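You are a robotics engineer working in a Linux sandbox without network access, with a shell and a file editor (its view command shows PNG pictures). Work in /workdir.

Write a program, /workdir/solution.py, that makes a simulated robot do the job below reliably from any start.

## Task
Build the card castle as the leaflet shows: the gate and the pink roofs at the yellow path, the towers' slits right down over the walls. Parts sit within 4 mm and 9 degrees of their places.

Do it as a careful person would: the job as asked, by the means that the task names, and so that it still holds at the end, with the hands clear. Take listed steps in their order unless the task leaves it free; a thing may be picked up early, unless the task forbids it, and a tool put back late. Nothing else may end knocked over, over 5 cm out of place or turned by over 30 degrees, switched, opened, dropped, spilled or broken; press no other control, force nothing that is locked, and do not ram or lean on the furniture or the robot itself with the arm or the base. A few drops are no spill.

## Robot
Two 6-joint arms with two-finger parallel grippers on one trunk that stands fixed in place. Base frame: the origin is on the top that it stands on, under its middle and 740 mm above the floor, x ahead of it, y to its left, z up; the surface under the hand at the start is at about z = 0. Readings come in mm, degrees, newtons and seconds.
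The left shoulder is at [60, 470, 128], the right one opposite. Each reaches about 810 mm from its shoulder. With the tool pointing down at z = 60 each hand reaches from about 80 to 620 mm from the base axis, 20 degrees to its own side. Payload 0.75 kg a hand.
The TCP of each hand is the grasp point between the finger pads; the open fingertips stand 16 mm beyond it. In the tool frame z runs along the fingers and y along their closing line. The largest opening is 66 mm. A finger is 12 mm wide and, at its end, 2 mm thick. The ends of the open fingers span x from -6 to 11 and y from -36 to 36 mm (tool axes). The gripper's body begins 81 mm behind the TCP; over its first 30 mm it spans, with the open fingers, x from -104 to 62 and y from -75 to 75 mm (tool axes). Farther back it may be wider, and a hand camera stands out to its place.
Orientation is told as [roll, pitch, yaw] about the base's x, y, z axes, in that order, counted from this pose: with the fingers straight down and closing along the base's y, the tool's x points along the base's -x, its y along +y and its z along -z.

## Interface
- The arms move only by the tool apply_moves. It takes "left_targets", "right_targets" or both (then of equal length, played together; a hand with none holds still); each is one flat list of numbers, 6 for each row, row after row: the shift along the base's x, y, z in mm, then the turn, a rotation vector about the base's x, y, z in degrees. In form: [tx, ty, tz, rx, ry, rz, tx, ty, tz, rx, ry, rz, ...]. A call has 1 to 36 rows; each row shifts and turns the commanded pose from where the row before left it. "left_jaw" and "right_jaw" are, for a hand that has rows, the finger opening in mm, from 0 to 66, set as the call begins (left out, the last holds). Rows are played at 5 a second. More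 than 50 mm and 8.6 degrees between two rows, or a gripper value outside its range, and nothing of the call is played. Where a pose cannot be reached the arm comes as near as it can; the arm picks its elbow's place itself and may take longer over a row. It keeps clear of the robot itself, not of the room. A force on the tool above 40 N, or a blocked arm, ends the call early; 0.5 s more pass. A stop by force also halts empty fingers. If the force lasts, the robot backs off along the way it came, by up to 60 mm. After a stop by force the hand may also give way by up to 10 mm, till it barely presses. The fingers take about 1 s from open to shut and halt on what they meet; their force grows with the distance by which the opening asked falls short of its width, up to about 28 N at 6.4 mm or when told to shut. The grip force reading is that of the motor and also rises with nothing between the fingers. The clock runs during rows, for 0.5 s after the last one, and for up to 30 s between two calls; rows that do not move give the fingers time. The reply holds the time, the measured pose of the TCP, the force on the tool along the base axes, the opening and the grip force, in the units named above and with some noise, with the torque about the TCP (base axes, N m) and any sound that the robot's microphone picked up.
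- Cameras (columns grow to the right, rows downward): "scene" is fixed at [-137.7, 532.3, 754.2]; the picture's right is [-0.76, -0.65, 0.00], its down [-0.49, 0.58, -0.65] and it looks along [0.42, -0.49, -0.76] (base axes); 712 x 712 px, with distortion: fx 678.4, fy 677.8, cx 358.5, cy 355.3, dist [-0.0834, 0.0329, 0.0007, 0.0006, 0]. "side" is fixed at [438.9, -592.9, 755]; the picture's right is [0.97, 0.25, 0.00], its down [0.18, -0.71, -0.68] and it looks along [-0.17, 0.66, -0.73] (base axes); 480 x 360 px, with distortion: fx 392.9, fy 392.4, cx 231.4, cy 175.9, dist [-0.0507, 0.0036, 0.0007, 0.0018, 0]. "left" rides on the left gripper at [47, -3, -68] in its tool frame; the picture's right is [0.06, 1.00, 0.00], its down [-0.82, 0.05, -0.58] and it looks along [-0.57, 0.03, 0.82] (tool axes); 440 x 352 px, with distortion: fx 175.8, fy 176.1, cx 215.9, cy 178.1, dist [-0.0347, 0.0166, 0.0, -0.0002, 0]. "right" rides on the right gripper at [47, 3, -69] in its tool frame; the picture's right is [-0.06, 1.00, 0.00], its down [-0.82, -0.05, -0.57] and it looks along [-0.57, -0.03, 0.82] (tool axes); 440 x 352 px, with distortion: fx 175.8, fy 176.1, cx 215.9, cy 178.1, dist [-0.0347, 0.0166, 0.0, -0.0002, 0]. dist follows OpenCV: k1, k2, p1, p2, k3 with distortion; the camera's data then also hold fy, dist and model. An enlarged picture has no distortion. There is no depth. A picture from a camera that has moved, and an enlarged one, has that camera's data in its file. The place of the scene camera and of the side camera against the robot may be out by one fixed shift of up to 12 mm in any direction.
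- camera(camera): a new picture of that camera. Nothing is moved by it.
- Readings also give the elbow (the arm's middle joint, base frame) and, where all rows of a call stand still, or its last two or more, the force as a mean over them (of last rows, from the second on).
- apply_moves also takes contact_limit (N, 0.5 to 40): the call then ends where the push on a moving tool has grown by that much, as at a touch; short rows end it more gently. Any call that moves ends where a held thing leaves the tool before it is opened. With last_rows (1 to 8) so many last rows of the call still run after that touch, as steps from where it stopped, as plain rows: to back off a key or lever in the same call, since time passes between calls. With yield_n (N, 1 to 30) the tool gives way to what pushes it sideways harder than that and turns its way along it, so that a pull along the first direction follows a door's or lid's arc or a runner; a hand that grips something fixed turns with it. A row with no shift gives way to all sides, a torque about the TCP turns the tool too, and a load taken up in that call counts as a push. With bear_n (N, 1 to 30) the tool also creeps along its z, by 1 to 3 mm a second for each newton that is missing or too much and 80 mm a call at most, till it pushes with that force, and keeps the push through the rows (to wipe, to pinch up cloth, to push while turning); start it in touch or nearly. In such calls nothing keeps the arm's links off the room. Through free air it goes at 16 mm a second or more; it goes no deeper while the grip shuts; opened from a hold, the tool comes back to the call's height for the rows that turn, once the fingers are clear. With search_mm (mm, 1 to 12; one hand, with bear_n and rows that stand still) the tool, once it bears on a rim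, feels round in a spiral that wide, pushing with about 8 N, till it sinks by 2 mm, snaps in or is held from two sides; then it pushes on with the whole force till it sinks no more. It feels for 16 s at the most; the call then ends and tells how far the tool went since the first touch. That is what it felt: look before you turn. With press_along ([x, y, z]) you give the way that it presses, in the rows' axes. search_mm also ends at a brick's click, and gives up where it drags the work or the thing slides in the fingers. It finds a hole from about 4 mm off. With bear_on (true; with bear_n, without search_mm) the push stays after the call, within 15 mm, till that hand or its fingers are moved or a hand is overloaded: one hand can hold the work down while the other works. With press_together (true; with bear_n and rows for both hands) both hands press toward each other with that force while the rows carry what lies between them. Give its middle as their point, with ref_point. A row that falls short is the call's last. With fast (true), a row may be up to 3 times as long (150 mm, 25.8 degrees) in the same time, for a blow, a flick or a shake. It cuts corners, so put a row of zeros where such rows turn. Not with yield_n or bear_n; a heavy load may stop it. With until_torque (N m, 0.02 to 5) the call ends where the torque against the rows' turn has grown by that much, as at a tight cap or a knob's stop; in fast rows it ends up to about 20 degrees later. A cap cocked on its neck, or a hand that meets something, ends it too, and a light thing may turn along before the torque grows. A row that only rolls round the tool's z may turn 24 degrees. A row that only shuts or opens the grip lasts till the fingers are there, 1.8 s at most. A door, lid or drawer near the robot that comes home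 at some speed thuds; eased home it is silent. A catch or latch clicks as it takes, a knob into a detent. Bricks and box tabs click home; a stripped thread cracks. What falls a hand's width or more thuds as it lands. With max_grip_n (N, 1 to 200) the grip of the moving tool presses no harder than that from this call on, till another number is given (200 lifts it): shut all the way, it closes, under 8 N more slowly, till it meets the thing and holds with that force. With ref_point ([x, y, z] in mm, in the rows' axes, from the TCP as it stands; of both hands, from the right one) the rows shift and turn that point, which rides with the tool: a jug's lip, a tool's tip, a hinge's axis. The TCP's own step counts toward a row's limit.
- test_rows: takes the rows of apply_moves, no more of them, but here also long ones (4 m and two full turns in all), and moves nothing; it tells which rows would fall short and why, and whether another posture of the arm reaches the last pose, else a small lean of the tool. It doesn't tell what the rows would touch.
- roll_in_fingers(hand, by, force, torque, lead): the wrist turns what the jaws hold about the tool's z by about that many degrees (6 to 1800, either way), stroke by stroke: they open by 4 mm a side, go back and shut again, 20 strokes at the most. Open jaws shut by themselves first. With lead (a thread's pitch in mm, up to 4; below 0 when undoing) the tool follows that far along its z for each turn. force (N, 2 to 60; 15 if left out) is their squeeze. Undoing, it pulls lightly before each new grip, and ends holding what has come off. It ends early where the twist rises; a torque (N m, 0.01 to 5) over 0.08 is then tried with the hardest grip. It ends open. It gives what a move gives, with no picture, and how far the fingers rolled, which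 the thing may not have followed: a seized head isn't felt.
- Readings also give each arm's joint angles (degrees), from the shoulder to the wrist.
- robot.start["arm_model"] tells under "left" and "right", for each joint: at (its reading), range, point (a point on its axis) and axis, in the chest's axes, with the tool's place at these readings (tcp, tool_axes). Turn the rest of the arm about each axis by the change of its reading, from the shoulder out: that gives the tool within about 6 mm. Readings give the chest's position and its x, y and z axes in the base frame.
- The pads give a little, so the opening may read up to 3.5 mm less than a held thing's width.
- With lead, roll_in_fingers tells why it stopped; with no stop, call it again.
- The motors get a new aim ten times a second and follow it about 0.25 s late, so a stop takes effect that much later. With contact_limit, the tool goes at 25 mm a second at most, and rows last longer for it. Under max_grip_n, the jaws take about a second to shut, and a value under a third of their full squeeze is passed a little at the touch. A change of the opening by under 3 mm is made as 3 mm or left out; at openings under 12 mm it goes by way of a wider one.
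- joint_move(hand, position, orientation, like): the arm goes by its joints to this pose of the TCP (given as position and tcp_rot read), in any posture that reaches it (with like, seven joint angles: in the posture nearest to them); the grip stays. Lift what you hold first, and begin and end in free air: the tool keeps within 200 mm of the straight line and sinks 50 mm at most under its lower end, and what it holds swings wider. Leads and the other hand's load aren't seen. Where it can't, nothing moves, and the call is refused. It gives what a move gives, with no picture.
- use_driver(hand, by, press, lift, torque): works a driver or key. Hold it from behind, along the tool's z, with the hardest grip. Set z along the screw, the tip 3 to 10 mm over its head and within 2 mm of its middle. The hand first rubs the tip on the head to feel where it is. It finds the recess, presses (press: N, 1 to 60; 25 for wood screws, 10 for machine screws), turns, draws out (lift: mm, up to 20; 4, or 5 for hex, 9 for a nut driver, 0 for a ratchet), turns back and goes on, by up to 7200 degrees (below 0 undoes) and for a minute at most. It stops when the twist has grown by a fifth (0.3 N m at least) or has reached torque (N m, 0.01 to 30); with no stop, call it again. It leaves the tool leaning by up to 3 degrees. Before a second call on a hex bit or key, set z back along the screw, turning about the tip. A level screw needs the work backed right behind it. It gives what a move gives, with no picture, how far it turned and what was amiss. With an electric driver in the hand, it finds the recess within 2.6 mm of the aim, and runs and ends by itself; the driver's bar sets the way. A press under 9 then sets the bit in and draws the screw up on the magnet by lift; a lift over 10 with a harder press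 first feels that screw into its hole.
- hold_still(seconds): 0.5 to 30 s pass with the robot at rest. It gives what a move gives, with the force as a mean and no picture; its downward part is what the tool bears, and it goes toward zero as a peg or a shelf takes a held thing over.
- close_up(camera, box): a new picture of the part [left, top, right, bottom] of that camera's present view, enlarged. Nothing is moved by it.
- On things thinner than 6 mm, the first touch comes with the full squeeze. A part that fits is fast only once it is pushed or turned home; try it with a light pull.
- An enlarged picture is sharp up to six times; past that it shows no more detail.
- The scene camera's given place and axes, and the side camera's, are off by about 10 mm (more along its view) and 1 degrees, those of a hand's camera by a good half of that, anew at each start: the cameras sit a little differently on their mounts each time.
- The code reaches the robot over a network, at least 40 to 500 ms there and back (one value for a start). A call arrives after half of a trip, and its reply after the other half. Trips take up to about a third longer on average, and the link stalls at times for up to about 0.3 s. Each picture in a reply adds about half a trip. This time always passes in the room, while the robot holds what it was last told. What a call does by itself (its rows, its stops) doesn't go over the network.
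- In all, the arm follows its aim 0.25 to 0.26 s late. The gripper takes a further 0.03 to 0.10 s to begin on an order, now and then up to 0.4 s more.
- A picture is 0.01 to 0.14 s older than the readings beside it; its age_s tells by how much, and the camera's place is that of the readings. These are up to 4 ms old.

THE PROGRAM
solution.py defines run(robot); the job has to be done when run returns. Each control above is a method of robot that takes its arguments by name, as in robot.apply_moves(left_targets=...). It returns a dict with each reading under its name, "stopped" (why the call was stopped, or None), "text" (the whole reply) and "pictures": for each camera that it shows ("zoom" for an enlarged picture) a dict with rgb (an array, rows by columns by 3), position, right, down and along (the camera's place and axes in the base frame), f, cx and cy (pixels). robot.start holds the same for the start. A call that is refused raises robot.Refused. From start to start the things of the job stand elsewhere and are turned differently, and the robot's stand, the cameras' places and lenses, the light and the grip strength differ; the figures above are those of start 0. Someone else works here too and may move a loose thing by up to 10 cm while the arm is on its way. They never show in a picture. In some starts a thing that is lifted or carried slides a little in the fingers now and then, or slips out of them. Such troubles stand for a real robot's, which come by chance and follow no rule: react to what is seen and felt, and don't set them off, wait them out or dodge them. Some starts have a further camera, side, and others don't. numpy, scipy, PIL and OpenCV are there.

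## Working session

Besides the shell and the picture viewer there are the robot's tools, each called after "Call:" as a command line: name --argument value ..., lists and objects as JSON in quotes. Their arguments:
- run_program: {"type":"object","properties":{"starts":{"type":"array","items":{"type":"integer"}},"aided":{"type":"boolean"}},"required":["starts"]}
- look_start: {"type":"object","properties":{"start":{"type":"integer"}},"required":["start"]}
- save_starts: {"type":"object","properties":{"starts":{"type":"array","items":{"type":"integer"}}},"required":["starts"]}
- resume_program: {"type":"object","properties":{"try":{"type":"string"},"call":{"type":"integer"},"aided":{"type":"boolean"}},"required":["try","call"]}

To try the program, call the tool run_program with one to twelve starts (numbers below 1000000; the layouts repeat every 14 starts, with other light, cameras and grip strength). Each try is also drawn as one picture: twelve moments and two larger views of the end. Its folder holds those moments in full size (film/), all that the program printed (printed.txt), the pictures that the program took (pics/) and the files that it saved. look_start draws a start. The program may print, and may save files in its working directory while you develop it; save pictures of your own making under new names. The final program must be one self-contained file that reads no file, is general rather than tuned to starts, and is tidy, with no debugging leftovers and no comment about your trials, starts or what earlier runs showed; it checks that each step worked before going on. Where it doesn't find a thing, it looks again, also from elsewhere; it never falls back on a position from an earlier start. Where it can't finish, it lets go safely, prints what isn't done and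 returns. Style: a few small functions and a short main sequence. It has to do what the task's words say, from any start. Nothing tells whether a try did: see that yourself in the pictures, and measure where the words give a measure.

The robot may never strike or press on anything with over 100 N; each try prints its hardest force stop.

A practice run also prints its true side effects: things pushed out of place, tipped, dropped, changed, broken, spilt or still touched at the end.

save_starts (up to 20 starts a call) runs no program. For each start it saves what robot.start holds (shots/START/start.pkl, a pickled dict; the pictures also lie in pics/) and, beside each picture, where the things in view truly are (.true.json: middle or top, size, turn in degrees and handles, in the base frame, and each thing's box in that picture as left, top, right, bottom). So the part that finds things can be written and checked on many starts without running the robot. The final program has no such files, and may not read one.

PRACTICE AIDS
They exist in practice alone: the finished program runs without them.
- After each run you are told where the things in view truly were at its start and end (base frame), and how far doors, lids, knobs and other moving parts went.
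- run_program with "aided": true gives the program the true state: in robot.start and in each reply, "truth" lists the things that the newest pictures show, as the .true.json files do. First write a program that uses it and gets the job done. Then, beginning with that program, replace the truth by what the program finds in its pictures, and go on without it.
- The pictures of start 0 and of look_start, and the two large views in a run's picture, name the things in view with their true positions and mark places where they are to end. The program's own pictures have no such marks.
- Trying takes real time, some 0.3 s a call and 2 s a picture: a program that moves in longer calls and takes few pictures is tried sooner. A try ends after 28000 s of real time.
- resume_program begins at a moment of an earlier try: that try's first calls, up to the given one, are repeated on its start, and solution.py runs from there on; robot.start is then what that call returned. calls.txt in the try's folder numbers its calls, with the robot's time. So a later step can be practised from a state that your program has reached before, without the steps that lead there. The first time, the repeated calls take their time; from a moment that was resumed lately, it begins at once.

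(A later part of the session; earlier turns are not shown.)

```bash
cd /workdir; ls; wc -l src/*.py dev/*.py; cat src/a_geom.py src/b_vision.py
```

```text
__pycache__
dev
mont.py
pics
runs
shots
show_true.py
solution.py
src
start0
   61 src/a_geom.py
  223 src/b_vision.py
  105 src/c_models.py
  154 src/d_arm.py
   82 src/e_calib.py
  158 src/f_plan.py
   15 dev/a1.py
    9 dev/a2.py
   18 dev/b1.py
   14 dev/b2.py
   25 dev/b3.py
   14 dev/c1.py
    9 dev/c2.py
    8 dev/c3.py
   13 dev/e1.py
   30 dev/e2.py
   28 dev/e3.py
   22 dev/e4.py
   23 dev/e5.py
   17 dev/e6.py
   22 dev/env.py
   49 dev/f1.py
   29 dev/hdr.py
   62 dev/k.py
   11 dev/kin0.py
   28 dev/l1.py
   15 dev/lay.py
   25 dev/p1.py
   27 dev/pf.py
   22 dev/plot.py
   25 dev/rect.py
   38 dev/shapes0.py
    6 dev/sheet.py
    9 dev/shots.py
   10 dev/v1.py
   39 dev/x1.py
   27 dev/x2.py
   80 dev/x3.py
 1552 total
import itertools

import cv2
import numpy as np
from scipy.optimize import least_squares
from scipy.spatial import ConvexHull, cKDTree
from scipy.spatial.transform import Rotation

# ---------------------------------------------------------------- geometry (mm, degrees)

X, Y, Z = np.eye(3)


def unit(v):
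    return v / np.maximum(np.linalg.norm(v, axis=-1, keepdims=True), 1e-9)


def frame(turn=(0, 0, 0), at=(0, 0, 0)):
    """A 4 x 4 pose from a rotation (matrix or rotation vector) and a place."""
    T = np.eye(4)
    T[:3, :3] = turn if np.ndim(turn) == 2 else cv2.Rodrigues(np.radians(np.asarray(turn, float)))[0]
    T[:3, 3] = at
    return T


def inv(T):
    return np.linalg.inv(T)


def apply(T, points):
    return np.asarray(points, float) @ T[:3, :3].T + T[:3, 3]


def shifted(T, by):
    return frame(at=by) @ T


def gap(A, B):
    """The shift and the rotation vector that take pose A to pose B."""
    turn = Rotation.from_matrix(B[:3, :3] @ A[:3, :3].T).as_rotvec(degrees=True)
    return np.r_[B[:3, 3] - A[:3, 3], turn]


def nudged(T, step):
    return frame(frame(step[3:])[:3, :3] @ T[:3, :3], T[:3, 3] + step[:3])


def angle(a, b):
    return np.degrees(np.arccos(np.clip(unit(a) @ unit(b), -1, 1)))


def heading(v):
    return np.degrees(np.arctan2(v[1], v[0]))


def wrap(a):
    return (a + 180) % 360 - 180


def grid(*axes):
    return np.stack(np.meshgrid(*axes, indexing="ij"), -1).reshape(-1, len(axes)).astype(float)


# ---------------------------------------------------------------- pictures and colours

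# Each paint is a stretch in the plane of log(red / green), log(blue / green), with a spread.
PAINTS = {
    "green": ((-0.25, -0.17), (-0.42, -0.32), 0.08),
    "wood": ((0.13, -0.20), (0.28, -0.48), 0.08),
    "yellow": ((0.14, -0.55), (0.25, -1.00), 0.08),
    "white": ((0.01, -0.02), (0.07, -0.11), 0.05),
    "rim": ((0.01, -0.02), (0.10, -0.06), 0.07),
    "table": ((0.00, 0.03), (-0.02, 0.08), 0.03),
    "lilac": ((0.08, 0.10), (0.20, 0.17), 0.06),
    "purple": ((0.22, 0.45), (0.42, 0.90), 0.10),
    "pink": ((0.50, 0.26), (0.95, 0.48), 0.11),
    "blue": ((-0.38, 0.22), (-0.75, 0.38), 0.11),
    "hole": ((0.05, -0.10), (0.30, -0.50), 0.12),
    "black": ((0.00, 0.00), (0.03, 0.00), 0.12),
}
NAMES = list(PAINTS)


def likeness(colour, paint):
    """How much like the paint (0 to 1) colours of [log brightness, two tints] are."""
    start, end, spread = PAINTS[paint]
    way = np.subtract(end, start, dtype=np.float32)
    off = colour[..., 1:] - np.float32(start)
    off = off - np.clip(off @ way / (way @ way), 0, 1)[..., None] * way
    dark = np.clip((4.45 - colour[..., 0]) / 0.4, 0, 1)
    lit = np.clip((colour[..., 0] - 3.6) / 0.4, 0, 1)
    return np.exp(-(off ** 2).sum(-1) / (2 * spread ** 2)) * (dark if paint in ("hole", "black") else lit)


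class View:
    """A picture, its lens, and the camera's pose."""

    def __init__(self, picture, pose=None, cast=(0, 0)):
        rgb = cv2.GaussianBlur(picture["rgb"].astype(np.float32), (0, 0), 0.6) + 8
        log = np.log(rgb)
        self.colour = np.dstack([np.log(rgb.mean(2)), log[..., 0] - log[..., 1] - cast[0],
                                 log[..., 2] - log[..., 1] - cast[1]]).astype(np.float32)
        self.size = np.array(rgb.shape[1::-1])
        self.focal = np.array([picture["f"], picture.get("fy", picture["f"])])
        self.centre = np.array([picture["cx"], picture["cy"]])
        self.dist = np.array(picture.get("dist", np.zeros(5)), float)
        axes = np.array([picture["right"], picture["down"], picture["along"]]).T
        self.pose = frame(Rotation.from_matrix(axes).as_matrix(), picture["position"]) if pose is None else pose
        self.hand = []

    @property
    def eye(self):
        return self.pose[:3, 3]

    def project(self, points):
        local = (points - self.eye) @ self.pose[:3, :3]
        flat = np.clip(local[..., :2] / np.maximum(local[..., 2:], 1e-3), -2, 2)
        x, y = flat[..., 0], flat[..., 1]
        k1, k2, p1, p2, _ = self.dist
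        rr = x * x + y * y
        swell = 1 + rr * (k1 + rr * k2)
        bent = np.stack([x * swell + 2 * p1 * x * y + p2 * (rr + 2 * x * x),
                         y * swell + 2 * p2 * x * y + p1 * (rr + 2 * y * y)], -1)
        return bent * self.focal + self.centre

    def rays(self, pixels):
        flat = ((pixels - self.centre) / self.focal).reshape(-1, 1, 2)
        flat = cv2.undistortPoints(flat, np.eye(3), self.dist).reshape(-1, 2)
        return unit(np.c_[flat, np.ones(len(flat))] @ self.pose[:3, :3].T)

    def holds(self, pixels, margin=2):
        return ((pixels > margin) & (pixels < self.size - 1 - margin)).all(-1)

    def sample(self, pixels, image=None):
        image = self.colour if image is None else image
        flat = pixels.astype(np.float32).reshape(-1, 2)
        flat = np.r_[flat, np.zeros((-len(flat) % 1024, 2), np.float32)].reshape(-1, 1024, 2)
        got = cv2.remap(image, flat, None, cv2.INTER_LINEAR, borderMode=cv2.BORDER_REPLICATE)
        return got.reshape(-1, *image.shape[2:])[:pixels.size // 2].reshape(pixels.shape[:-1] + image.shape[2:])


# ---------------------------------------------------------------- models made of convex solids

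class Solid:
    """The convex hull of some corners in one paint, with points strung along its edges."""

    def __init__(self, paint, corners, traced=True, spacing=3.0):
        corners = np.asarray(corners, float)
        hull = ConvexHull(corners)
        self.paint, self.corners = NAMES.index(paint), corners[hull.vertices]
        self.planes = np.unique(hull.equations.round(5), axis=0)
        self.middle = self.corners.mean(0)
        self.radius = np.linalg.norm(self.corners - self.middle, axis=1).max()
        edges = []
        for face, others in enumerate(hull.neighbors if traced else []):
            for k, other in enumerate(others):
                normals = hull.equations[[face, other], :3]
                if face < other and normals[0] @ normals[1] < 0.99999:
                    a, b = corners[np.delete(hull.simplices[face], k)]
                    length = np.linalg.norm(b - a)
                    count = int(np.ceil(length / spacing)) if length > 0.6 else 0
                    edges += [[a + (b - a) * (i + 0.5) / count, (b - a) / length, *normals] for i in range(count)]
        self.edges = np.array(edges).reshape(-1, 4, 3)

    def depth(self, eye, rays):
        """How far each ray from the eye runs before it enters the solid."""
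        depth = np.full(len(rays), np.inf)
        to_middle = self.middle - eye
        near = np.flatnonzero(to_middle @ to_middle - (rays @ to_middle) ** 2 < self.radius ** 2)
        slope = rays[near] @ self.planes[:, :3].T
        cross = -(self.planes[:, :3] @ eye + self.planes[:, 3]) / np.where(slope == 0, 1e-12, slope)
        enter = np.where(slope < 0, cross, 0).max(1)
        leave = np.where(slope >= 0, cross, np.inf).min(1)
        depth[near] = np.where(enter < leave, enter, np.inf)
        return depth


def cast_rays(scene, eye, rays):
    """The solid that each ray meets first in a scene of (solids, pose): its number and its paint."""
    nearest, number, paint = np.full(len(rays), np.inf), np.full(len(rays), -1), np.full(len(rays), -1)
    count = 0
    for solids, pose in scene:
        local_eye, local_rays = apply(inv(pose), eye), rays @ pose[:3, :3]
        for solid in solids:
            depth = solid.depth(local_eye, local_rays)
            hit = depth < nearest
            nearest[hit], number[hit], paint[hit] = depth[hit], count, solid.paint
            count += 1
    return number, paint


def outline(view, solids, pose, others=()):
    """The model's visible outline points: place, outward direction in the picture, paint inside and outside."""
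    eye, rows, owners = apply(inv(pose), view.eye), [], []
    for number, solid in enumerate(solids):
        facing = np.einsum("ijk,ik->ij", solid.edges[:, 2:], eye - solid.edges[:, 0])
        rows.append(solid.edges[facing[:, 0] * facing[:, 1] < 0])
        owners += [number] * len(rows[-1])
    rows, owners = np.concatenate(rows), np.array(owners, int)
    points = apply(pose, rows[:, 0])
    pixels = view.project(points)
    along = unit(view.project(apply(pose, rows[:, 0] + 0.1 * rows[:, 1])) - pixels)
    out = along[:, ::-1] * [1, -1]
    bulge = view.project(apply(pose, rows[:, 0] + 0.1 * unit(rows[:, 2] + rows[:, 3]))) - pixels
    out *= np.sign((bulge * out).sum(1))[:, None]
    keep = np.flatnonzero(view.holds(pixels, 4))
    keep = keep[np.unique((pixels[keep] // 2.5) @ [1, 1000], return_index=True)[1]]
    if not len(keep):
        return rows[keep, 0], out[keep], owners[keep], owners[keep]
    scene = [(solids, pose), *others, *view.hand]
    rays = view.rays(np.r_[pixels[keep] - 1.2 * out[keep], pixels[keep] + 1.5 * out[keep]])
    number, paint = (a.reshape(2, -1) for a in cast_rays(scene, view.eye, rays))
    seen = (number[0] == owners[keep]) & (paint[0] != paint[1]) & (paint[1] != NAMES.index("black"))
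    return rows[keep[seen], 0], out[keep[seen]], paint[0, seen], paint[1, seen]


def edge_offsets(view, pixels, out, inside, outside, reach):
    """Across each outline point, the best few colour steps: their offsets in pixels and their merits."""
    steps = np.arange(-reach - 3, reach + 3.1, 0.5)
    lines = pixels[:, None] + steps[None, :, None] * out[:, None]
    side = (out[:, ::-1] * [1, -1])[:, None]
    colour = sum(view.sample(lines + k * side) for k in (-1, 0, 1)) / 3
    own, next_to = np.zeros(colour.shape[:2]), np.full(colour.shape[:2], 1.0)
    for paint in set(inside) | set(outside[outside >= 0]):
        own[inside == paint] = likeness(colour[inside == paint], NAMES[paint])
        next_to[outside == paint] = likeness(colour[outside == paint], NAMES[paint])
    linear = np.exp(colour[..., :1] + np.dstack([colour[..., 1], 0 * colour[..., 1], colour[..., 2]])
                    - colour[..., 1:].sum(-1, keepdims=True) / 3)
    rise = np.linalg.norm(linear[:, 7:-5] - linear[:, 5:-7], axis=-1)
    step = np.linalg.norm((colour[:, 9:-3] - colour[:, 3:-9]) * [1, 2.5, 2.5], axis=-1)
    before, after = np.maximum(own[:, :-12], own[:, 2:-10]), np.minimum(own[:, 12:], own[:, 10:-2])
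    beyond = np.maximum(next_to[:, 12:], next_to[:, 10:-2])
    merit = np.clip(step / 0.3 - 0.15, 0, 1) * before * (1 - 0.75 * after) * (0.4 + 0.6 * beyond)
    merit *= view.holds(lines[:, 6:-6], 1)
    low, top, high = rise[:, :-2], rise[:, 1:-1], rise[:, 2:]
    merit = merit[:, 1:-1] * ((top >= low) & (top > high))
    place = steps[7:-7] + 0.25 * np.clip((high - low) / np.maximum(2 * top - low - high, 1e-6), -1, 1)
    best = np.argsort(-merit, axis=1)[:, :3]
    return np.take_along_axis(place, best, 1), np.take_along_axis(merit, best, 1)


class Fit:
    """A fitted pose, the share of its outline that was found, their number and how firmly they fix it."""

    def __init__(self, pose, share=0.0, count=0, firmness=np.zeros((6, 6))):
        self.pose, self.share, self.count, self.firmness = pose, share, count, firmness


def pixel_rates(view, points, out, origin):
    """How far outline points move outward in the picture for each mm and degree that the model moves."""
    moved = view.project(points[:, None] + 0.01 * np.eye(3)) - view.project(points)[:, None]
    shift = np.einsum("ijk,ik->ij", moved, out) / 0.01
    return np.c_[shift, np.radians(np.cross(points - origin, shift))]


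def fit_model(views, solids, guess, doubt, others=(), reaches=(8, 4, 3), start=None):
    """Move a model onto its edges in the pictures; doubt is the guess's spread in mm and degrees."""
    prior = np.diag(1 / np.square(doubt, dtype=float)) if np.ndim(doubt) == 1 else doubt
    pose, result = guess if start is None else start, Fit(guess)
    for reach in reaches:
        marks = []
        for view in views:
            points, out, inside, outside = outline(view, solids, pose, others)
            if len(points):
                pixels = view.project(apply(pose, points))
                offsets, merits = edge_offsets(view, pixels, out, inside, outside, reach)
                marks.append((view, points, out, offsets + (pixels * out).sum(1)[:, None], merits))
        if not marks:
            return Fit(guess)
        merits = np.concatenate([m[4] for m in marks])
        for width in np.geomspace(reach * 0.7, max(0.6, reach * 0.2), 6):
            misses = np.concatenate([found - (view.project(apply(pose, points)) * out).sum(1)[:, None]
                                     for view, points, out, found, _ in marks])
            rates = np.concatenate([pixel_rates(view, apply(pose, points), out, pose[:3, 3])
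                                    for view, points, out, _, _ in marks])
            weights = merits / (1 + (misses / width) ** 2) ** 2
            best = np.arange(len(misses)), weights.argmax(1)
            trust = weights[best] * 0.3 / max(1, width) ** 2
            firmness = rates.T @ (rates * trust[:, None])
            pull = rates.T @ (trust * misses[best]) + prior @ gap(pose, guess)
            pose = nudged(pose, np.linalg.solve(firmness + prior, pull))
        good = (np.abs(misses[best]) < 1.2) & (merits[best] > 0.15)
        result = Fit(pose, good.mean(), good.sum(), firmness)
    return result
```

```bash
cd /workdir; cat src/c_models.py src/d_arm.py
```

```text
# ---------------------------------------------------------------- the shapes of the kit and of the fingers

FLOOR, PITCH = 12.0, 65.0  # the base plate's top; how far slots and discs lie from its middle
RAIL_TOP, WALL_SHOULDER, WALL_TOP = 8.2, 55.0, 64.0
TOWER_RADIUS, TOWER_BORE, TOWER_TOP, SLIT_TOP = 22.0, 20.5, 95.0, 56.3
ROOF_RADIUS, ROOF_PLUG, ROOF_TOP = 26.0, 8.2, 65.0


def rings(*levels, count=32):
    """The corners of circles round z, each given as radius and height."""
    turn = np.linspace(0, 2 * np.pi, count, endpoint=False)
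    return np.concatenate([np.c_[r * np.cos(turn), r * np.sin(turn), np.full(count, z)] for r, z in levels])


def base_model():
    """The base, with its path toward -y."""
    film = [FLOOR, FLOOR + 0.05]
    path = [(side * x, y, z) for side in (-1, 1) for x, y in ((24, -99.6), (18, -70)) for z in film]
    solids = [Solid("green", grid([-99.6, 99.6], [-99.6, 99.6], [0, FLOOR]), spacing=4),
              Solid("white", grid([-60, 60], [-60, 60], film), spacing=4), Solid("yellow", path, traced=False)]
    disc = rings((19.6, 0), (19.6, 3.7), (17.1, 6.2)) + [PITCH, PITCH, FLOOR]
    rail = [(2.3, 0), (7.05, 0), (7.05, RAIL_TOP), (3.6, RAIL_TOP), (2.3, RAIL_TOP - 1.3)]
    rails = [[(x, PITCH + side * y, FLOOR + z) for x in (-34, 34) for y, z in rail] for side in (-1, 1)]
    return solids + [Solid("wood", apply(frame(90 * k * Z), shape)) for k in range(4) for shape in (disc, *rails)]


def wall_model():
    """A wall standing along x."""
    thick, steps = [-1.5, 1.5], [-53, -38.5, -27.5, -16.5, -5.5, 5.5, 16.5, 27.5, 38.5, 53]
    solids = [Solid("lilac", grid([-53, 53], thick, [6.3, WALL_SHOULDER]), spacing=2),
              Solid("lilac", grid([-44.6, 44.6], thick, [0, 6.3]), spacing=2)]
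    for k, span in enumerate(zip(steps, steps[1:])):
        top = WALL_TOP if k % 2 else WALL_SHOULDER
        solids.append(Solid("rim", grid(span, [-1.52, 1.52], [top - 0.05, top + 0.02]), spacing=2))
        if k % 2:
            solids.append(Solid("lilac", grid(span, thick, [WALL_SHOULDER, top]), spacing=2))
    return solids


def tower_model(w=6.5, a=34.0, b=61.0, h=12.0, arch=5.0):
    """A standing tower with its slits toward +x and +y and its windows opposite."""
    def patch(paint, turn, corners):
        shape = [(np.sqrt(TOWER_RADIUS ** 2 - y * y) + 0.1, side * y, z) for y, z in corners for side in (-1, 1)]
        return Solid(paint, apply(frame(turn * Z), shape + [(20, 0, z) for _, z in corners]), spacing=2)

    solids = [Solid("white", rings((TOWER_RADIUS, 0), (TOWER_RADIUS, TOWER_TOP), count=48), spacing=2)]
    solids += [Solid("hole", rings((TOWER_BORE, z - 0.05), (TOWER_BORE, z + 0.05)), spacing=2) for z in (0, TOWER_TOP)]
    for turn in (0, 90):
        solids += [patch("hole", turn, [(0, 8), (2.1, 8), (2.1, SLIT_TOP), (0, SLIT_TOP)]),
                   patch("hole", turn, [(0, 0), (4.5, 0), (2.1, 8), (0, 8)])]
    for sill in (a, b):
        top = [(w * np.cos(t), sill + h + arch * np.sin(t)) for t in np.linspace(0, np.pi / 2, 4)]
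        solids.append(patch("purple", 225, [(0, sill), (w / 2, sill), (w, sill)] + top))
    return solids


def roof_model(paint, r=26.0, z1=ROOF_PLUG, z2=16.2, z3=19.7, top=ROOF_TOP, rt=1.2, plug=19.2):
    return [Solid(paint, rings((r, z1), (r, z3), (rt, top), count=48), spacing=2),
            Solid("yellow", rings((r + 0.1, z2), (r + 0.1, z3), count=48), spacing=2),
            Solid("hole", rings((plug, 0), (plug, z1)), traced=False)]


def finger_model(opening, grown=0.0):
    """Both fingers in the tool frame, as far back as a hand camera sees them."""
    cuts = [(16 + grown, -1.6, 8.5, -0.08, 1.5), (-24, -15.9, 16.3, 3.9, 19.8), (-70, -30, 32, 3, 26)]
    fingers = []
    for side in (-1, 1):
        corners = [[(x, side * (opening / 2 + y), z) for x in (low - grown, high + grown)
                    for y in (inner - grown, outer + grown)] for z, low, high, inner, outer in cuts]
        fingers += [Solid("black", corners[0] + corners[1], spacing=1.2),
                    Solid("black", corners[1] + corners[2], traced=False)]
    return fingers


def skin(solids, spacing=3.0):
    """Points all over the surface of some solids."""
    points = []
    for solid in solids:
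        for triangle in solid.corners[ConvexHull(solid.corners).simplices]:
            sides = np.linalg.norm(triangle - np.roll(triangle, 1, 0), axis=1)
            a, b, c = np.roll(triangle, -sides.argmin(), 0)
            counts = (np.array([sides.max(), sides.min()]) / spacing * 1.5).astype(int) + 2
            far, across = grid(np.linspace(0, 1, counts[0]), np.linspace(0, 1, counts[1])).T[..., None]
            points.append(b + far * (a + across * (c - a) - b))
    points = np.concatenate(points)
    return points[np.unique(np.round(points / spacing) @ [1, 1e3, 1e6], return_index=True)[1]]


def hand_balls(opening):
    """Balls (x, y, z, radius) that cover the hand in the tool frame; those round its body have room to spare."""
    balls = [(x, y, -94, 23) for x in (-6, 14) for y in range(-60, 61, 15)]
    balls += [(35, 0, -86, 14), (53, 0, -82, 21), (-55, 0, -122, 24), (-5, 0, -125, 38), (0, 0, -160, 38),
              (0, 0, -200, 44)] + [(-85, y, z, 28) for y in (-8, 8) for z in (-114, -124)]
    for back in (1, 5, 10, 17, 26, 38, 52, 68, 85):
        radius, half = min(0.75 + 0.19 * back, 12), min(5 + 0.36 * back, 30)
        balls += [(3.5 + x * (half - radius), side * (opening / 2 + min(0.75 + 0.28 * back, 14)), 16 - back, radius)
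                  for x in (-1, 0, 1) for side in (-1, 1)]
    return np.array(balls, float)


BASE = base_model()
LEAFLET = [Solid("white", [(x, y, z) for x, z in ((0, 0), (3, 0), (193, 263), (190, 265)) for y in (-210, 210)],
                 spacing=8)]


# ---------------------------------------------------------------- the arms

UPPER_ARM, BEND, FOREARM, HAND = 305.9, 11.24, 300.0, 199.8
TOOL_DOWN = np.diag([-1.0, 1, -1])
SAG = np.array([0, -0.4, -0.45, 0, 0, 0])  # how far a joint at rest is aimed beyond its reading
PLAY = np.array([0.17, 0.6, 0.3, 0.2, 0.22, 0.2])  # and by how much that varies either way through friction


def spin(axis, degrees):
    """Rotation matrices about y (1) or z (2)."""
    cos, sin = np.cos(np.radians(degrees)), np.sin(np.radians(degrees))
    a, b = (axis + 1) % 3, (axis + 2) % 3
    R = np.zeros(np.shape(degrees) + (3, 3))
    R[..., axis, axis], R[..., a, a], R[..., b, b], R[..., b, a], R[..., a, b] = 1, cos, cos, sin, -sin
    return R


def shoulder(side):
    return np.array([60.0, 470.0 * side, 128.0])


def tool_pose(side, joints):
    """The tool's pose for joint angles (any number of sets)."""
    q = np.moveaxis(np.asarray(joints, float), -1, 0)
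    waist = spin(2, q[0])
    forearm = waist @ spin(1, q[1] + q[2])
    T = np.tile(np.eye(4), q.shape[1:] + (1, 1))
    T[..., :3, :3] = forearm @ spin(2, q[3]) @ spin(1, q[4]) @ spin(2, q[5])
    T[..., :3, 3] = (shoulder(side) + UPPER_ARM * (waist @ spin(1, q[1] + BEND))[..., 2]
                     + FOREARM * forearm[..., 2] + HAND * T[..., :3, 2])
    return T


def joint_angles(side, T):
    """The joint angles for tool poses (any number); out of reach, the arm is stretched toward them."""
    x, y, z = np.moveaxis(T[..., :3, 3] - HAND * T[..., :3, 2] - shoulder(side), -1, 0)
    reach = np.sqrt(x * x + y * y + z * z)
    waist, slope = np.degrees(np.arctan2(y, x)), np.degrees(np.arctan2(np.hypot(x, y), z))
    upper, lower = (np.degrees(np.arccos(np.clip((a * a + reach ** 2 - b * b) / (2 * a * reach), -1, 1)))
                    for a, b in ((UPPER_ARM, FOREARM), (FOREARM, UPPER_ARM)))
    W = np.swapaxes(spin(2, waist) @ spin(1, slope + lower), -1, -2) @ T[..., :3, :3]
    wrist = np.degrees([np.arctan2(W[..., 1, 2], W[..., 0, 2]), np.arccos(np.clip(W[..., 2, 2], -1, 1)),
                        np.arctan2(W[..., 2, 1], -W[..., 2, 0])])
    return np.stack([waist, slope - upper - BEND, upper + lower + BEND, *wrist], -1)


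def pointing(at, turn=0.0, lean=(0, 0, 0)):
    """A tool pose with the fingers down, turned about z and then leant."""
    return frame(frame(lean)[:3, :3] @ spin(2, turn) @ TOOL_DOWN, at)


class Stopped(Exception):
    """A move was cut short."""


class Arm:
    """One arm with its hand camera. Poses are true ones: the readings with the joints' offsets added."""

    def __init__(self, robot, name):
        self.robot, self.name, self.side = robot, name, 1 if name == "left" else -1
        self.offsets, self.cast = np.zeros(6), np.zeros(2)
        self.note(robot.start)
        self.told, self.sag = self.read, SAG
        self.told_mount = self.mount = inv(self.read) @ View(robot.start["pictures"][name]).pose

    def note(self, reply):
        turn = Rotation.from_euler("xyz", reply[self.name + "_tcp_rot"], degrees=True).as_matrix()
        self.read = frame(turn @ TOOL_DOWN, reply[self.name + "_position"])
        self.opening = reply[self.name + "_gripper_width"]
        self.grip = reply[self.name + "_grip_force"]

    @property
    def joints(self):
        return joint_angles(self.side, self.read) + self.offsets

    @property
    def pose(self):
        return tool_pose(self.side, self.joints)

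    def leeway(self, poses):
        """By how many degrees the joints stay within their ranges at these poses."""
        q = joint_angles(self.side, poses) - self.offsets
        q[..., 0] *= self.side
        return np.minimum(q - [-76, -90, 28, -150, 15, -173], [64, 68, 160, 150, 124, 173] - q).min(-1)

    def play(self, aims, jaw=None, **options):
        """Play rows that take the motors' aim through these joint angles."""
        rows = []
        for aim in aims:
            start = joint_angles(self.side, self.told)
            way = tool_pose(self.side, np.linspace(start, aim, 9))
            size = max(row_size(a, b) for a, b in zip(way, way[1:]))
            for T in tool_pose(self.side, np.linspace(start, aim, int(8 * size) + 2)[1:]):
                rows.append(gap(self.told, T))
                self.told = T
        if jaw is not None:
            options[self.name + "_jaw"] = float(jaw)
        for first in range(0, len(rows), 36):
            options[self.name + "_targets"] = np.ravel(rows[first:first + 36]).tolist()
            reply = self.robot.apply_moves(**options)
            self.note(reply)
            if reply["stopped"] or "out of reach" in reply["text"]:
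                self.told, self.sag = self.read, SAG
                raise Stopped(reply["stopped"] or "out of reach")
        slack = joint_angles(self.side, self.told) - joint_angles(self.side, self.read)
        self.sag = np.clip(self.sag, slack - PLAY, slack + PLAY)

    def follow(self, path, **options):
        """Move through joint angles, leading each joint by its friction in the way that it goes."""
        path = np.asarray(path)
        steps = np.diff(np.r_[[self.joints], path], axis=0)
        slack = joint_angles(self.side, self.told) + self.offsets - self.joints
        aims = []
        for joints, step in zip(path, steps):
            eager = np.clip(np.abs(step) / (0.25 * PLAY), 0, 1)
            slack = slack + eager * (self.sag + np.sign(step) * PLAY - slack)
            aims.append(joints - self.offsets + slack)
        self.play(aims, **options)

    def glide(self, goal, pace=12.0, **options):
        """Move the tool in a straight line, by pace mm a row."""
        start = self.pose
        step = gap(start, goal)
        count = int(max(np.linalg.norm(step[:3]), 4 * np.linalg.norm(step[3:])) / pace) + 1
        poses = np.array([nudged(start, step * (k + 1) / count) for k in range(count)])
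        self.follow(joint_angles(self.side, poses), **options)

    def set_jaw(self, opening, rows=5, **options):
        self.play([joint_angles(self.side, self.told)] * rows, jaw=opening, **options)

    def look(self, at=None, span=None):
        """A picture of the hand camera; with a point and a span in mm, an enlarged one of that spot."""
        if at is None:
            picture = self.robot.camera(camera=self.name)["pictures"][self.name]
        else:
            whole = View(self.robot.start["pictures"][self.name], self.pose @ self.mount)
            half = whole.size / whole.size[1] * whole.focal * span / 2 / np.linalg.norm(at - whole.eye)
            half = np.clip(half, whole.size / 12, whole.size / 2 - 1)
            middle = np.clip(whole.project(at), half, whole.size - 1 - half)
            box = np.r_[middle - half, middle + half].round().astype(int).tolist()
            picture = self.robot.close_up(camera=self.name, box=box)["pictures"]["zoom"]
        view = View(picture, cast=self.cast)
        self.read = view.pose @ inv(self.told_mount)
        view.arm, view.joints = self, joint_angles(self.side, self.read)
        view.pose, view.hand = self.pose @ self.mount, [(finger_model(self.opening, 0.8), self.pose)]
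        return view


def row_size(A, B):
    """The step between two poses as a share of what one row may do."""
    step = gap(A, B)
    return max(np.linalg.norm(step[:3]) / 42, np.linalg.norm(step[3:]) / 7.5)
```

```bash
cd /workdir; cat src/e_calib.py src/f_plan.py
```

```text
# ---------------------------------------------------------------- finding out where cameras and hands truly are

def calibrate_camera(arm):
    """Find the hand camera's place on the gripper from the outline of the fingertips."""
    slip, firmness = np.eye(4), np.diag(1 / np.square([5, 5, 5, 0.5, 0.5, 0.5]))
    for opening in (24, 62):
        arm.set_jaw(opening, rows=6)
        view = arm.look(apply(arm.pose, [0, 0, 12]), 85)
        view.pose, view.hand, fingers = arm.told_mount, [], finger_model(opening)
        points, out = outline(view, fingers, slip)[:2]
        shifts = grid(*[np.arange(-10, 10.1, 2)] * 3)
        pixels = view.project(points + shifts[:, None])
        light = view.colour[..., 0].copy()
        contrast = np.clip(view.sample(pixels + 6 * out, light) - view.sample(pixels - 6 * out, light), -0.8, 0.8)
        start = frame(at=shifts[contrast.sum(1).argmax()])
        fit = fit_model([view], fingers, slip, firmness, reaches=(12, 6, 4, 3), start=start)
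        log("fingers", arm.name, gap(np.eye(4), fit.pose), fit.share, fit.count)
        if fit.share > 0.5:
            slip, firmness = fit.pose, firmness + fit.firmness
    arm.mount = inv(slip) @ arm.told_mount


def find_base(view):
    """The base as one picture shows it, turned by some multiple of 90 degrees; None if it isn't seen."""
    cells = grid(np.arange(-40, 481, 4), np.arange(-320, 321, 4), [FLOOR])
    pixels = view.project(cells)
    green = view.sample(pixels, likeness(view.colour, "green")) * view.holds(pixels)
    green, best = green.reshape(131, 161).astype(np.float32), (0.0, None)
    square = grid(np.arange(-140, 141, 4), np.arange(-140, 141, 4), [0])
    for turn in range(0, 90, 3):
        ring = np.abs(square @ spin(2, turn)).max(1).reshape(71, 71)
        pattern = np.select([ring < 50, ring < 86, ring < 99, ring < 112], [-0.5, 0.3, 1, -0.8]).astype(np.float32)
        _, score, _, (column, row) = cv2.minMaxLoc(cv2.filter2D(green, -1, pattern, borderType=cv2.BORDER_CONSTANT))
        if score > best[0]:
            best = score, frame(turn * Z, cells[row * 161 + column] * [1, 1, 0])
    if best[0] < 200:
        return None
    fit = fit_model([view], BASE, best[1], [30, 30, 30, 8, 8, 8], reaches=(14, 10, 6, 4, 3))
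    return fit if fit.share > 0.5 and fit.count > 120 else None


def calibrate_arms(arms, views):
    """Find the joints' offsets with which all pictures agree on one base, and return the base's pose."""
    seen = [(view, fit) for view in views for fit in [find_base(view)] if fit]
    first = min((fit.pose for _, fit in seen), key=lambda T: sum(np.abs(T - f.pose).sum() for _, f in seen))
    first = frame(heading(first[:, 0]) * Z, first[:3, 3] * [1, 1, 0])
    marks = []
    for view, fit in seen:
        quarters = np.round(wrap(heading(first[:, 0]) - heading(fit.pose[:, 0])) / 90)
        spread = 4 * np.linalg.inv(fit.firmness + 1e-4 * np.eye(6)) + np.diag([0.3, 0.3, 0.3, 0.1, 0.1, 0.1]) ** 2
        marks.append((view, fit.pose @ frame(90 * quarters * Z), np.linalg.cholesky(np.linalg.inv(spread)).T))
    mounts = [arm.mount for arm in arms]
    doubt = np.r_[[3] * 6 + [0.5] * 3 + [0.4] * 3, [3] * 6 + [0.5] * 3 + [0.4] * 3, 99, 99, 0.5, 99]

    def misfit(values):
        base = nudged(first, np.r_[values[24:27], 0, 0, values[27]])
        for arm, mount, own in zip(arms, mounts, values[:24].reshape(2, 12)):
            arm.offsets, arm.mount = own[:6], frame(own[9:], own[6:9]) @ mount
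        misses = [weight @ gap(found, view.pose @ inv(camera_pose(view)) @ base) for view, found, weight in marks]
        return np.r_[np.concatenate(misses), values / doubt], base

    values = least_squares(lambda values: misfit(values)[0], np.zeros(28), loss="soft_l1", max_nfev=25).x
    values = least_squares(lambda values: misfit(values)[0], values, loss="cauchy", f_scale=2, max_nfev=8).x
    misses, base = misfit(values)
    log("calibration", len(views), len(seen), values.round(1), np.abs(misses[:-28]).reshape(-1, 6).max(1).round(1))
    for view in views:
        view.pose = camera_pose(view)
        view.hand = [(view.hand[0][0], view.pose @ inv(view.arm.mount))]
    return path_first(base, views)


def camera_pose(view):
    return tool_pose(view.arm.side, view.joints + view.arm.offsets) @ view.arm.mount


def path_first(base, views):
    """The base's pose with -y toward its yellow path."""
    path = grid([-12, 0, 12], [-92, -85, -78], [FLOOR])
    turned = [base @ frame(90 * k * Z) for k in range(4)]
    return max(turned, key=lambda T: sum(likeness(v.sample(v.project(apply(T, path))), "yellow").sum() for v in views))


# ---------------------------------------------------------------- parts, grasps and free ways

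class Kind:
    """A kind of part: its shape, and how it is held and put in."""

    def __init__(self, solids, top, width, gape, force, entry, turns, pinches):
        self.solids, self.cloud, self.top = solids, skin(solids), top
        self.width, self.gape, self.force, self.entry = width, gape, force, entry
        self.alike = np.array([frame(turn * Z) for turn in turns])
        self.grasps, self.costs = (np.array(column) for column in zip(*pinches))


def pinches(points, depth, turns):
    """Grasps at points of a part, with their costs: best is a lean that shows the part to the hand camera."""
    for (point, cost), turn, lean in itertools.product(points, turns, range(-60, 61, 5)):
        R = spin(2, turn) @ spin(1, lean) @ TOOL_DOWN
        yield frame(R, point - R @ [3.5, 0, depth]), cost + ((lean + 22) / 22) ** 2 + 4 * (lean > 5)


ALL_ROUND = range(0, 360, 10)
WALL = Kind(wall_model(), WALL_TOP, 33, 39, 6, RAIL_TOP, (0, 180),
            pinches([((0, 0, 59.5), 0), ((22, 0, 59.5), 1.5), ((-22, 0, 59.5), 1.5)], 16, (90, 270)))
TOWER = Kind(tower_model(), TOWER_TOP, 44, 62, 6, WALL_SHOULDER, (0,), pinches([((0, 0, 80), 0)], 12, ALL_ROUND))
BLUE, PINK = (Kind(roof_model(paint), ROOF_TOP, 52, 66, 6, ROOF_PLUG, ALL_ROUND,
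                   pinches([((0, 0, 15), 0)], 12, ALL_ROUND)) for paint in ("blue", "pink"))


class Part:
    """A piece of the kit, and the place in the castle that it has been built into, if any."""

    def __init__(self, kind, pose, gate=False):
        self.kind, self.pose, self.gate, self.place = kind, pose, gate, None

    @property
    def middle(self):
        return apply(self.pose, self.kind.top / 2 * Z)

    @property
    def tilt(self):
        return angle(self.pose[:3, 2], Z)


class Table:
    """All that is known to stand on the table."""

    BASE_CLOUD = skin(BASE, 4)
    ROBOT_CLOUD = skin([Solid("black", rings((56, 0), (56, 70)), traced=False),
                        Solid("black", np.r_[rings((42, 70)), rings((60, 450)) - 90 * X], traced=False)]
                       + [Solid("black", rings((r, 0), (r, z)) + shoulder(side) * [1, 1, 0], traced=False)
                          for side in (-1, 1) for r, z in ((105, 22), (78, 165))], 8)

    def __init__(self):
        self.base, self.parts, self.fixed = None, [], [self.ROBOT_CLOUD]

    def obstacles(self, *ignored):
        clouds = [apply(part.pose, part.kind.cloud) for part in self.parts if part not in ignored]
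        base = [] if self.base is None else [apply(self.base, self.BASE_CLOUD)]
        return cKDTree(np.concatenate(clouds + base + self.fixed), balanced_tree=False)

    def scenery(self, but=None):
        return [(part.kind.solids, part.pose) for part in self.parts if part is not but]


def clearance(obstacles, poses, balls):
    """For each pose, the least room between the balls and the obstacles or the table top."""
    centres = balls[:, :3] @ np.swapaxes(poses[:, :3, :3], 1, 2) + poses[:, None, :3, 3]
    near = obstacles.query(centres, eps=0.1, distance_upper_bound=70)[0]
    return (np.minimum(near, centres[..., 2] - 2) - balls[:, 3]).min(1)


def raised(poses, heights):
    """The poses at each of these heights above themselves."""
    return np.array([frame(at=height * Z) @ poses for height in heights])


def strain(arm, poses):
    """A cost for working at these poses and above them; infinite where the arm can't."""
    leeway = arm.leeway(raised(poses, (0, 70))).min(0)
    stretch = np.clip(75 - joint_angles(arm.side, poses)[..., 2], 0, None)
    return np.where(leeway > 0.5, np.clip(3.5 - leeway, 0, None) + (stretch / 30) ** 2, np.inf)


def move_costs(arm, part, goals):
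    """For each goal and grasp, how awkward it is to take the part there."""
    picks = part.pose @ part.kind.grasps
    costs = part.kind.costs + strain(arm, picks) + (np.degrees(np.arcsin(picks[:, 2, 1])) / 10) ** 2
    costs[picks[:, 2, 2] > -0.4] = np.inf
    usable = np.isfinite(costs)
    table = np.full((len(goals), len(costs)), np.inf)
    table[:, usable] = costs[usable] + strain(arm, goals[:, None] @ part.kind.grasps[usable])
    return table


class Move:
    """A plan for one arm to take a part to a goal with a grasp."""

    def __init__(self, cost, arm, part, grasp, goal):
        self.cost, self.arm, self.part, self.grasp, self.goal = cost, arm, part, grasp, goal


def plan_move(table, arms, part, goals, extra=0.0, ignored=()):
    """The least awkward way to take the part to one of the goals without touching anything else, or None."""
    obstacles, balls = table.obstacles(part, *ignored), hand_balls(part.kind.gape)
    costs = np.array([move_costs(arm, part, goals) + np.reshape(extra, (-1, 1)) for arm in arms])
    best, at_pick = None, {}

    def crowding(pose):
        room = clearance(obstacles, raised(pose, (0, 20, 45, 70)), balls).min()
        return np.inf if room < 1 else max(0, 8 - room) / 3

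    for index in np.argsort(costs, axis=None)[:4000]:
        a, g, k = np.unravel_index(index, costs.shape)
        if costs[a, g, k] >= (best.cost - 0.3 if best else np.inf):
            break
        grasp = part.kind.grasps[k]
        if k not in at_pick:
            at_pick[k] = crowding(part.pose @ grasp)
        cost = costs[a, g, k] + at_pick[k]
        if cost < (best.cost if best else np.inf):
            cost += crowding(goals[g] @ grasp)
            if cost < (best.cost if best else np.inf):
                best = Move(cost, arms[a], part, grasp, goals[g])
    return best


def plan_route(arm, goal, obstacles, balls):
    """Joint angles that lead up, across and down to the goal; the shortest such way with room to spare."""
    hub = joint_angles(arm.side, pointing([270, 250 * arm.side, 290], -90 * arm.side))
    heights = np.arange(0, 221, 20)
    legs = []
    for end in (arm.pose, goal):
        poses = raised(end, heights)
        room, leeway = clearance(obstacles, poses, balls), arm.leeway(poses)
        fine = (room > min(room[0], 4) - 2) & (leeway > min(leeway[0], 0) - 0.2)
        legs.append(joint_angles(arm.side, poses[:np.r_[fine, False].argmin()]))
    best = -np.inf, None
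    for via in ([], [hub]):
        for up, down in sorted(itertools.product(*(range(0, len(leg), 2) for leg in legs)), key=sum):
            corners = [legs[0][up], *via, legs[1][down]]
            if via:
                corners[1] = np.r_[hub[:5], (corners[0][5] + corners[2][5]) / 2]
            across = np.concatenate([np.linspace(a, b, int(np.abs(a - b).max() / 3) + 2)
                                     for a, b in zip(corners, corners[1:])])
            room = clearance(obstacles, tool_pose(arm.side, across), balls).min()
            if room > best[0]:
                best = room, [*legs[0][1:up + 1], *corners, corners[-1], *legs[1][:down][::-1]]
            if room > 18:
                return best[1]
    return best[1] if best[0] > 3 else None


def castle_places(base):
    """Where the parts belong, in the leaflet's order: the slots, the corners and the corners' tops."""
    slots = [base @ frame(90 * k * Z) @ frame(at=[0, -PITCH, FLOOR]) for k in range(4)]
    corners = [base @ frame(90 * k * Z) @ frame(at=[-PITCH, -PITCH, FLOOR]) for k in range(4)]
    return slots + corners + [corners[k] @ frame(at=(TOWER_TOP - ROOF_PLUG) * Z) for k in range(4)]
```

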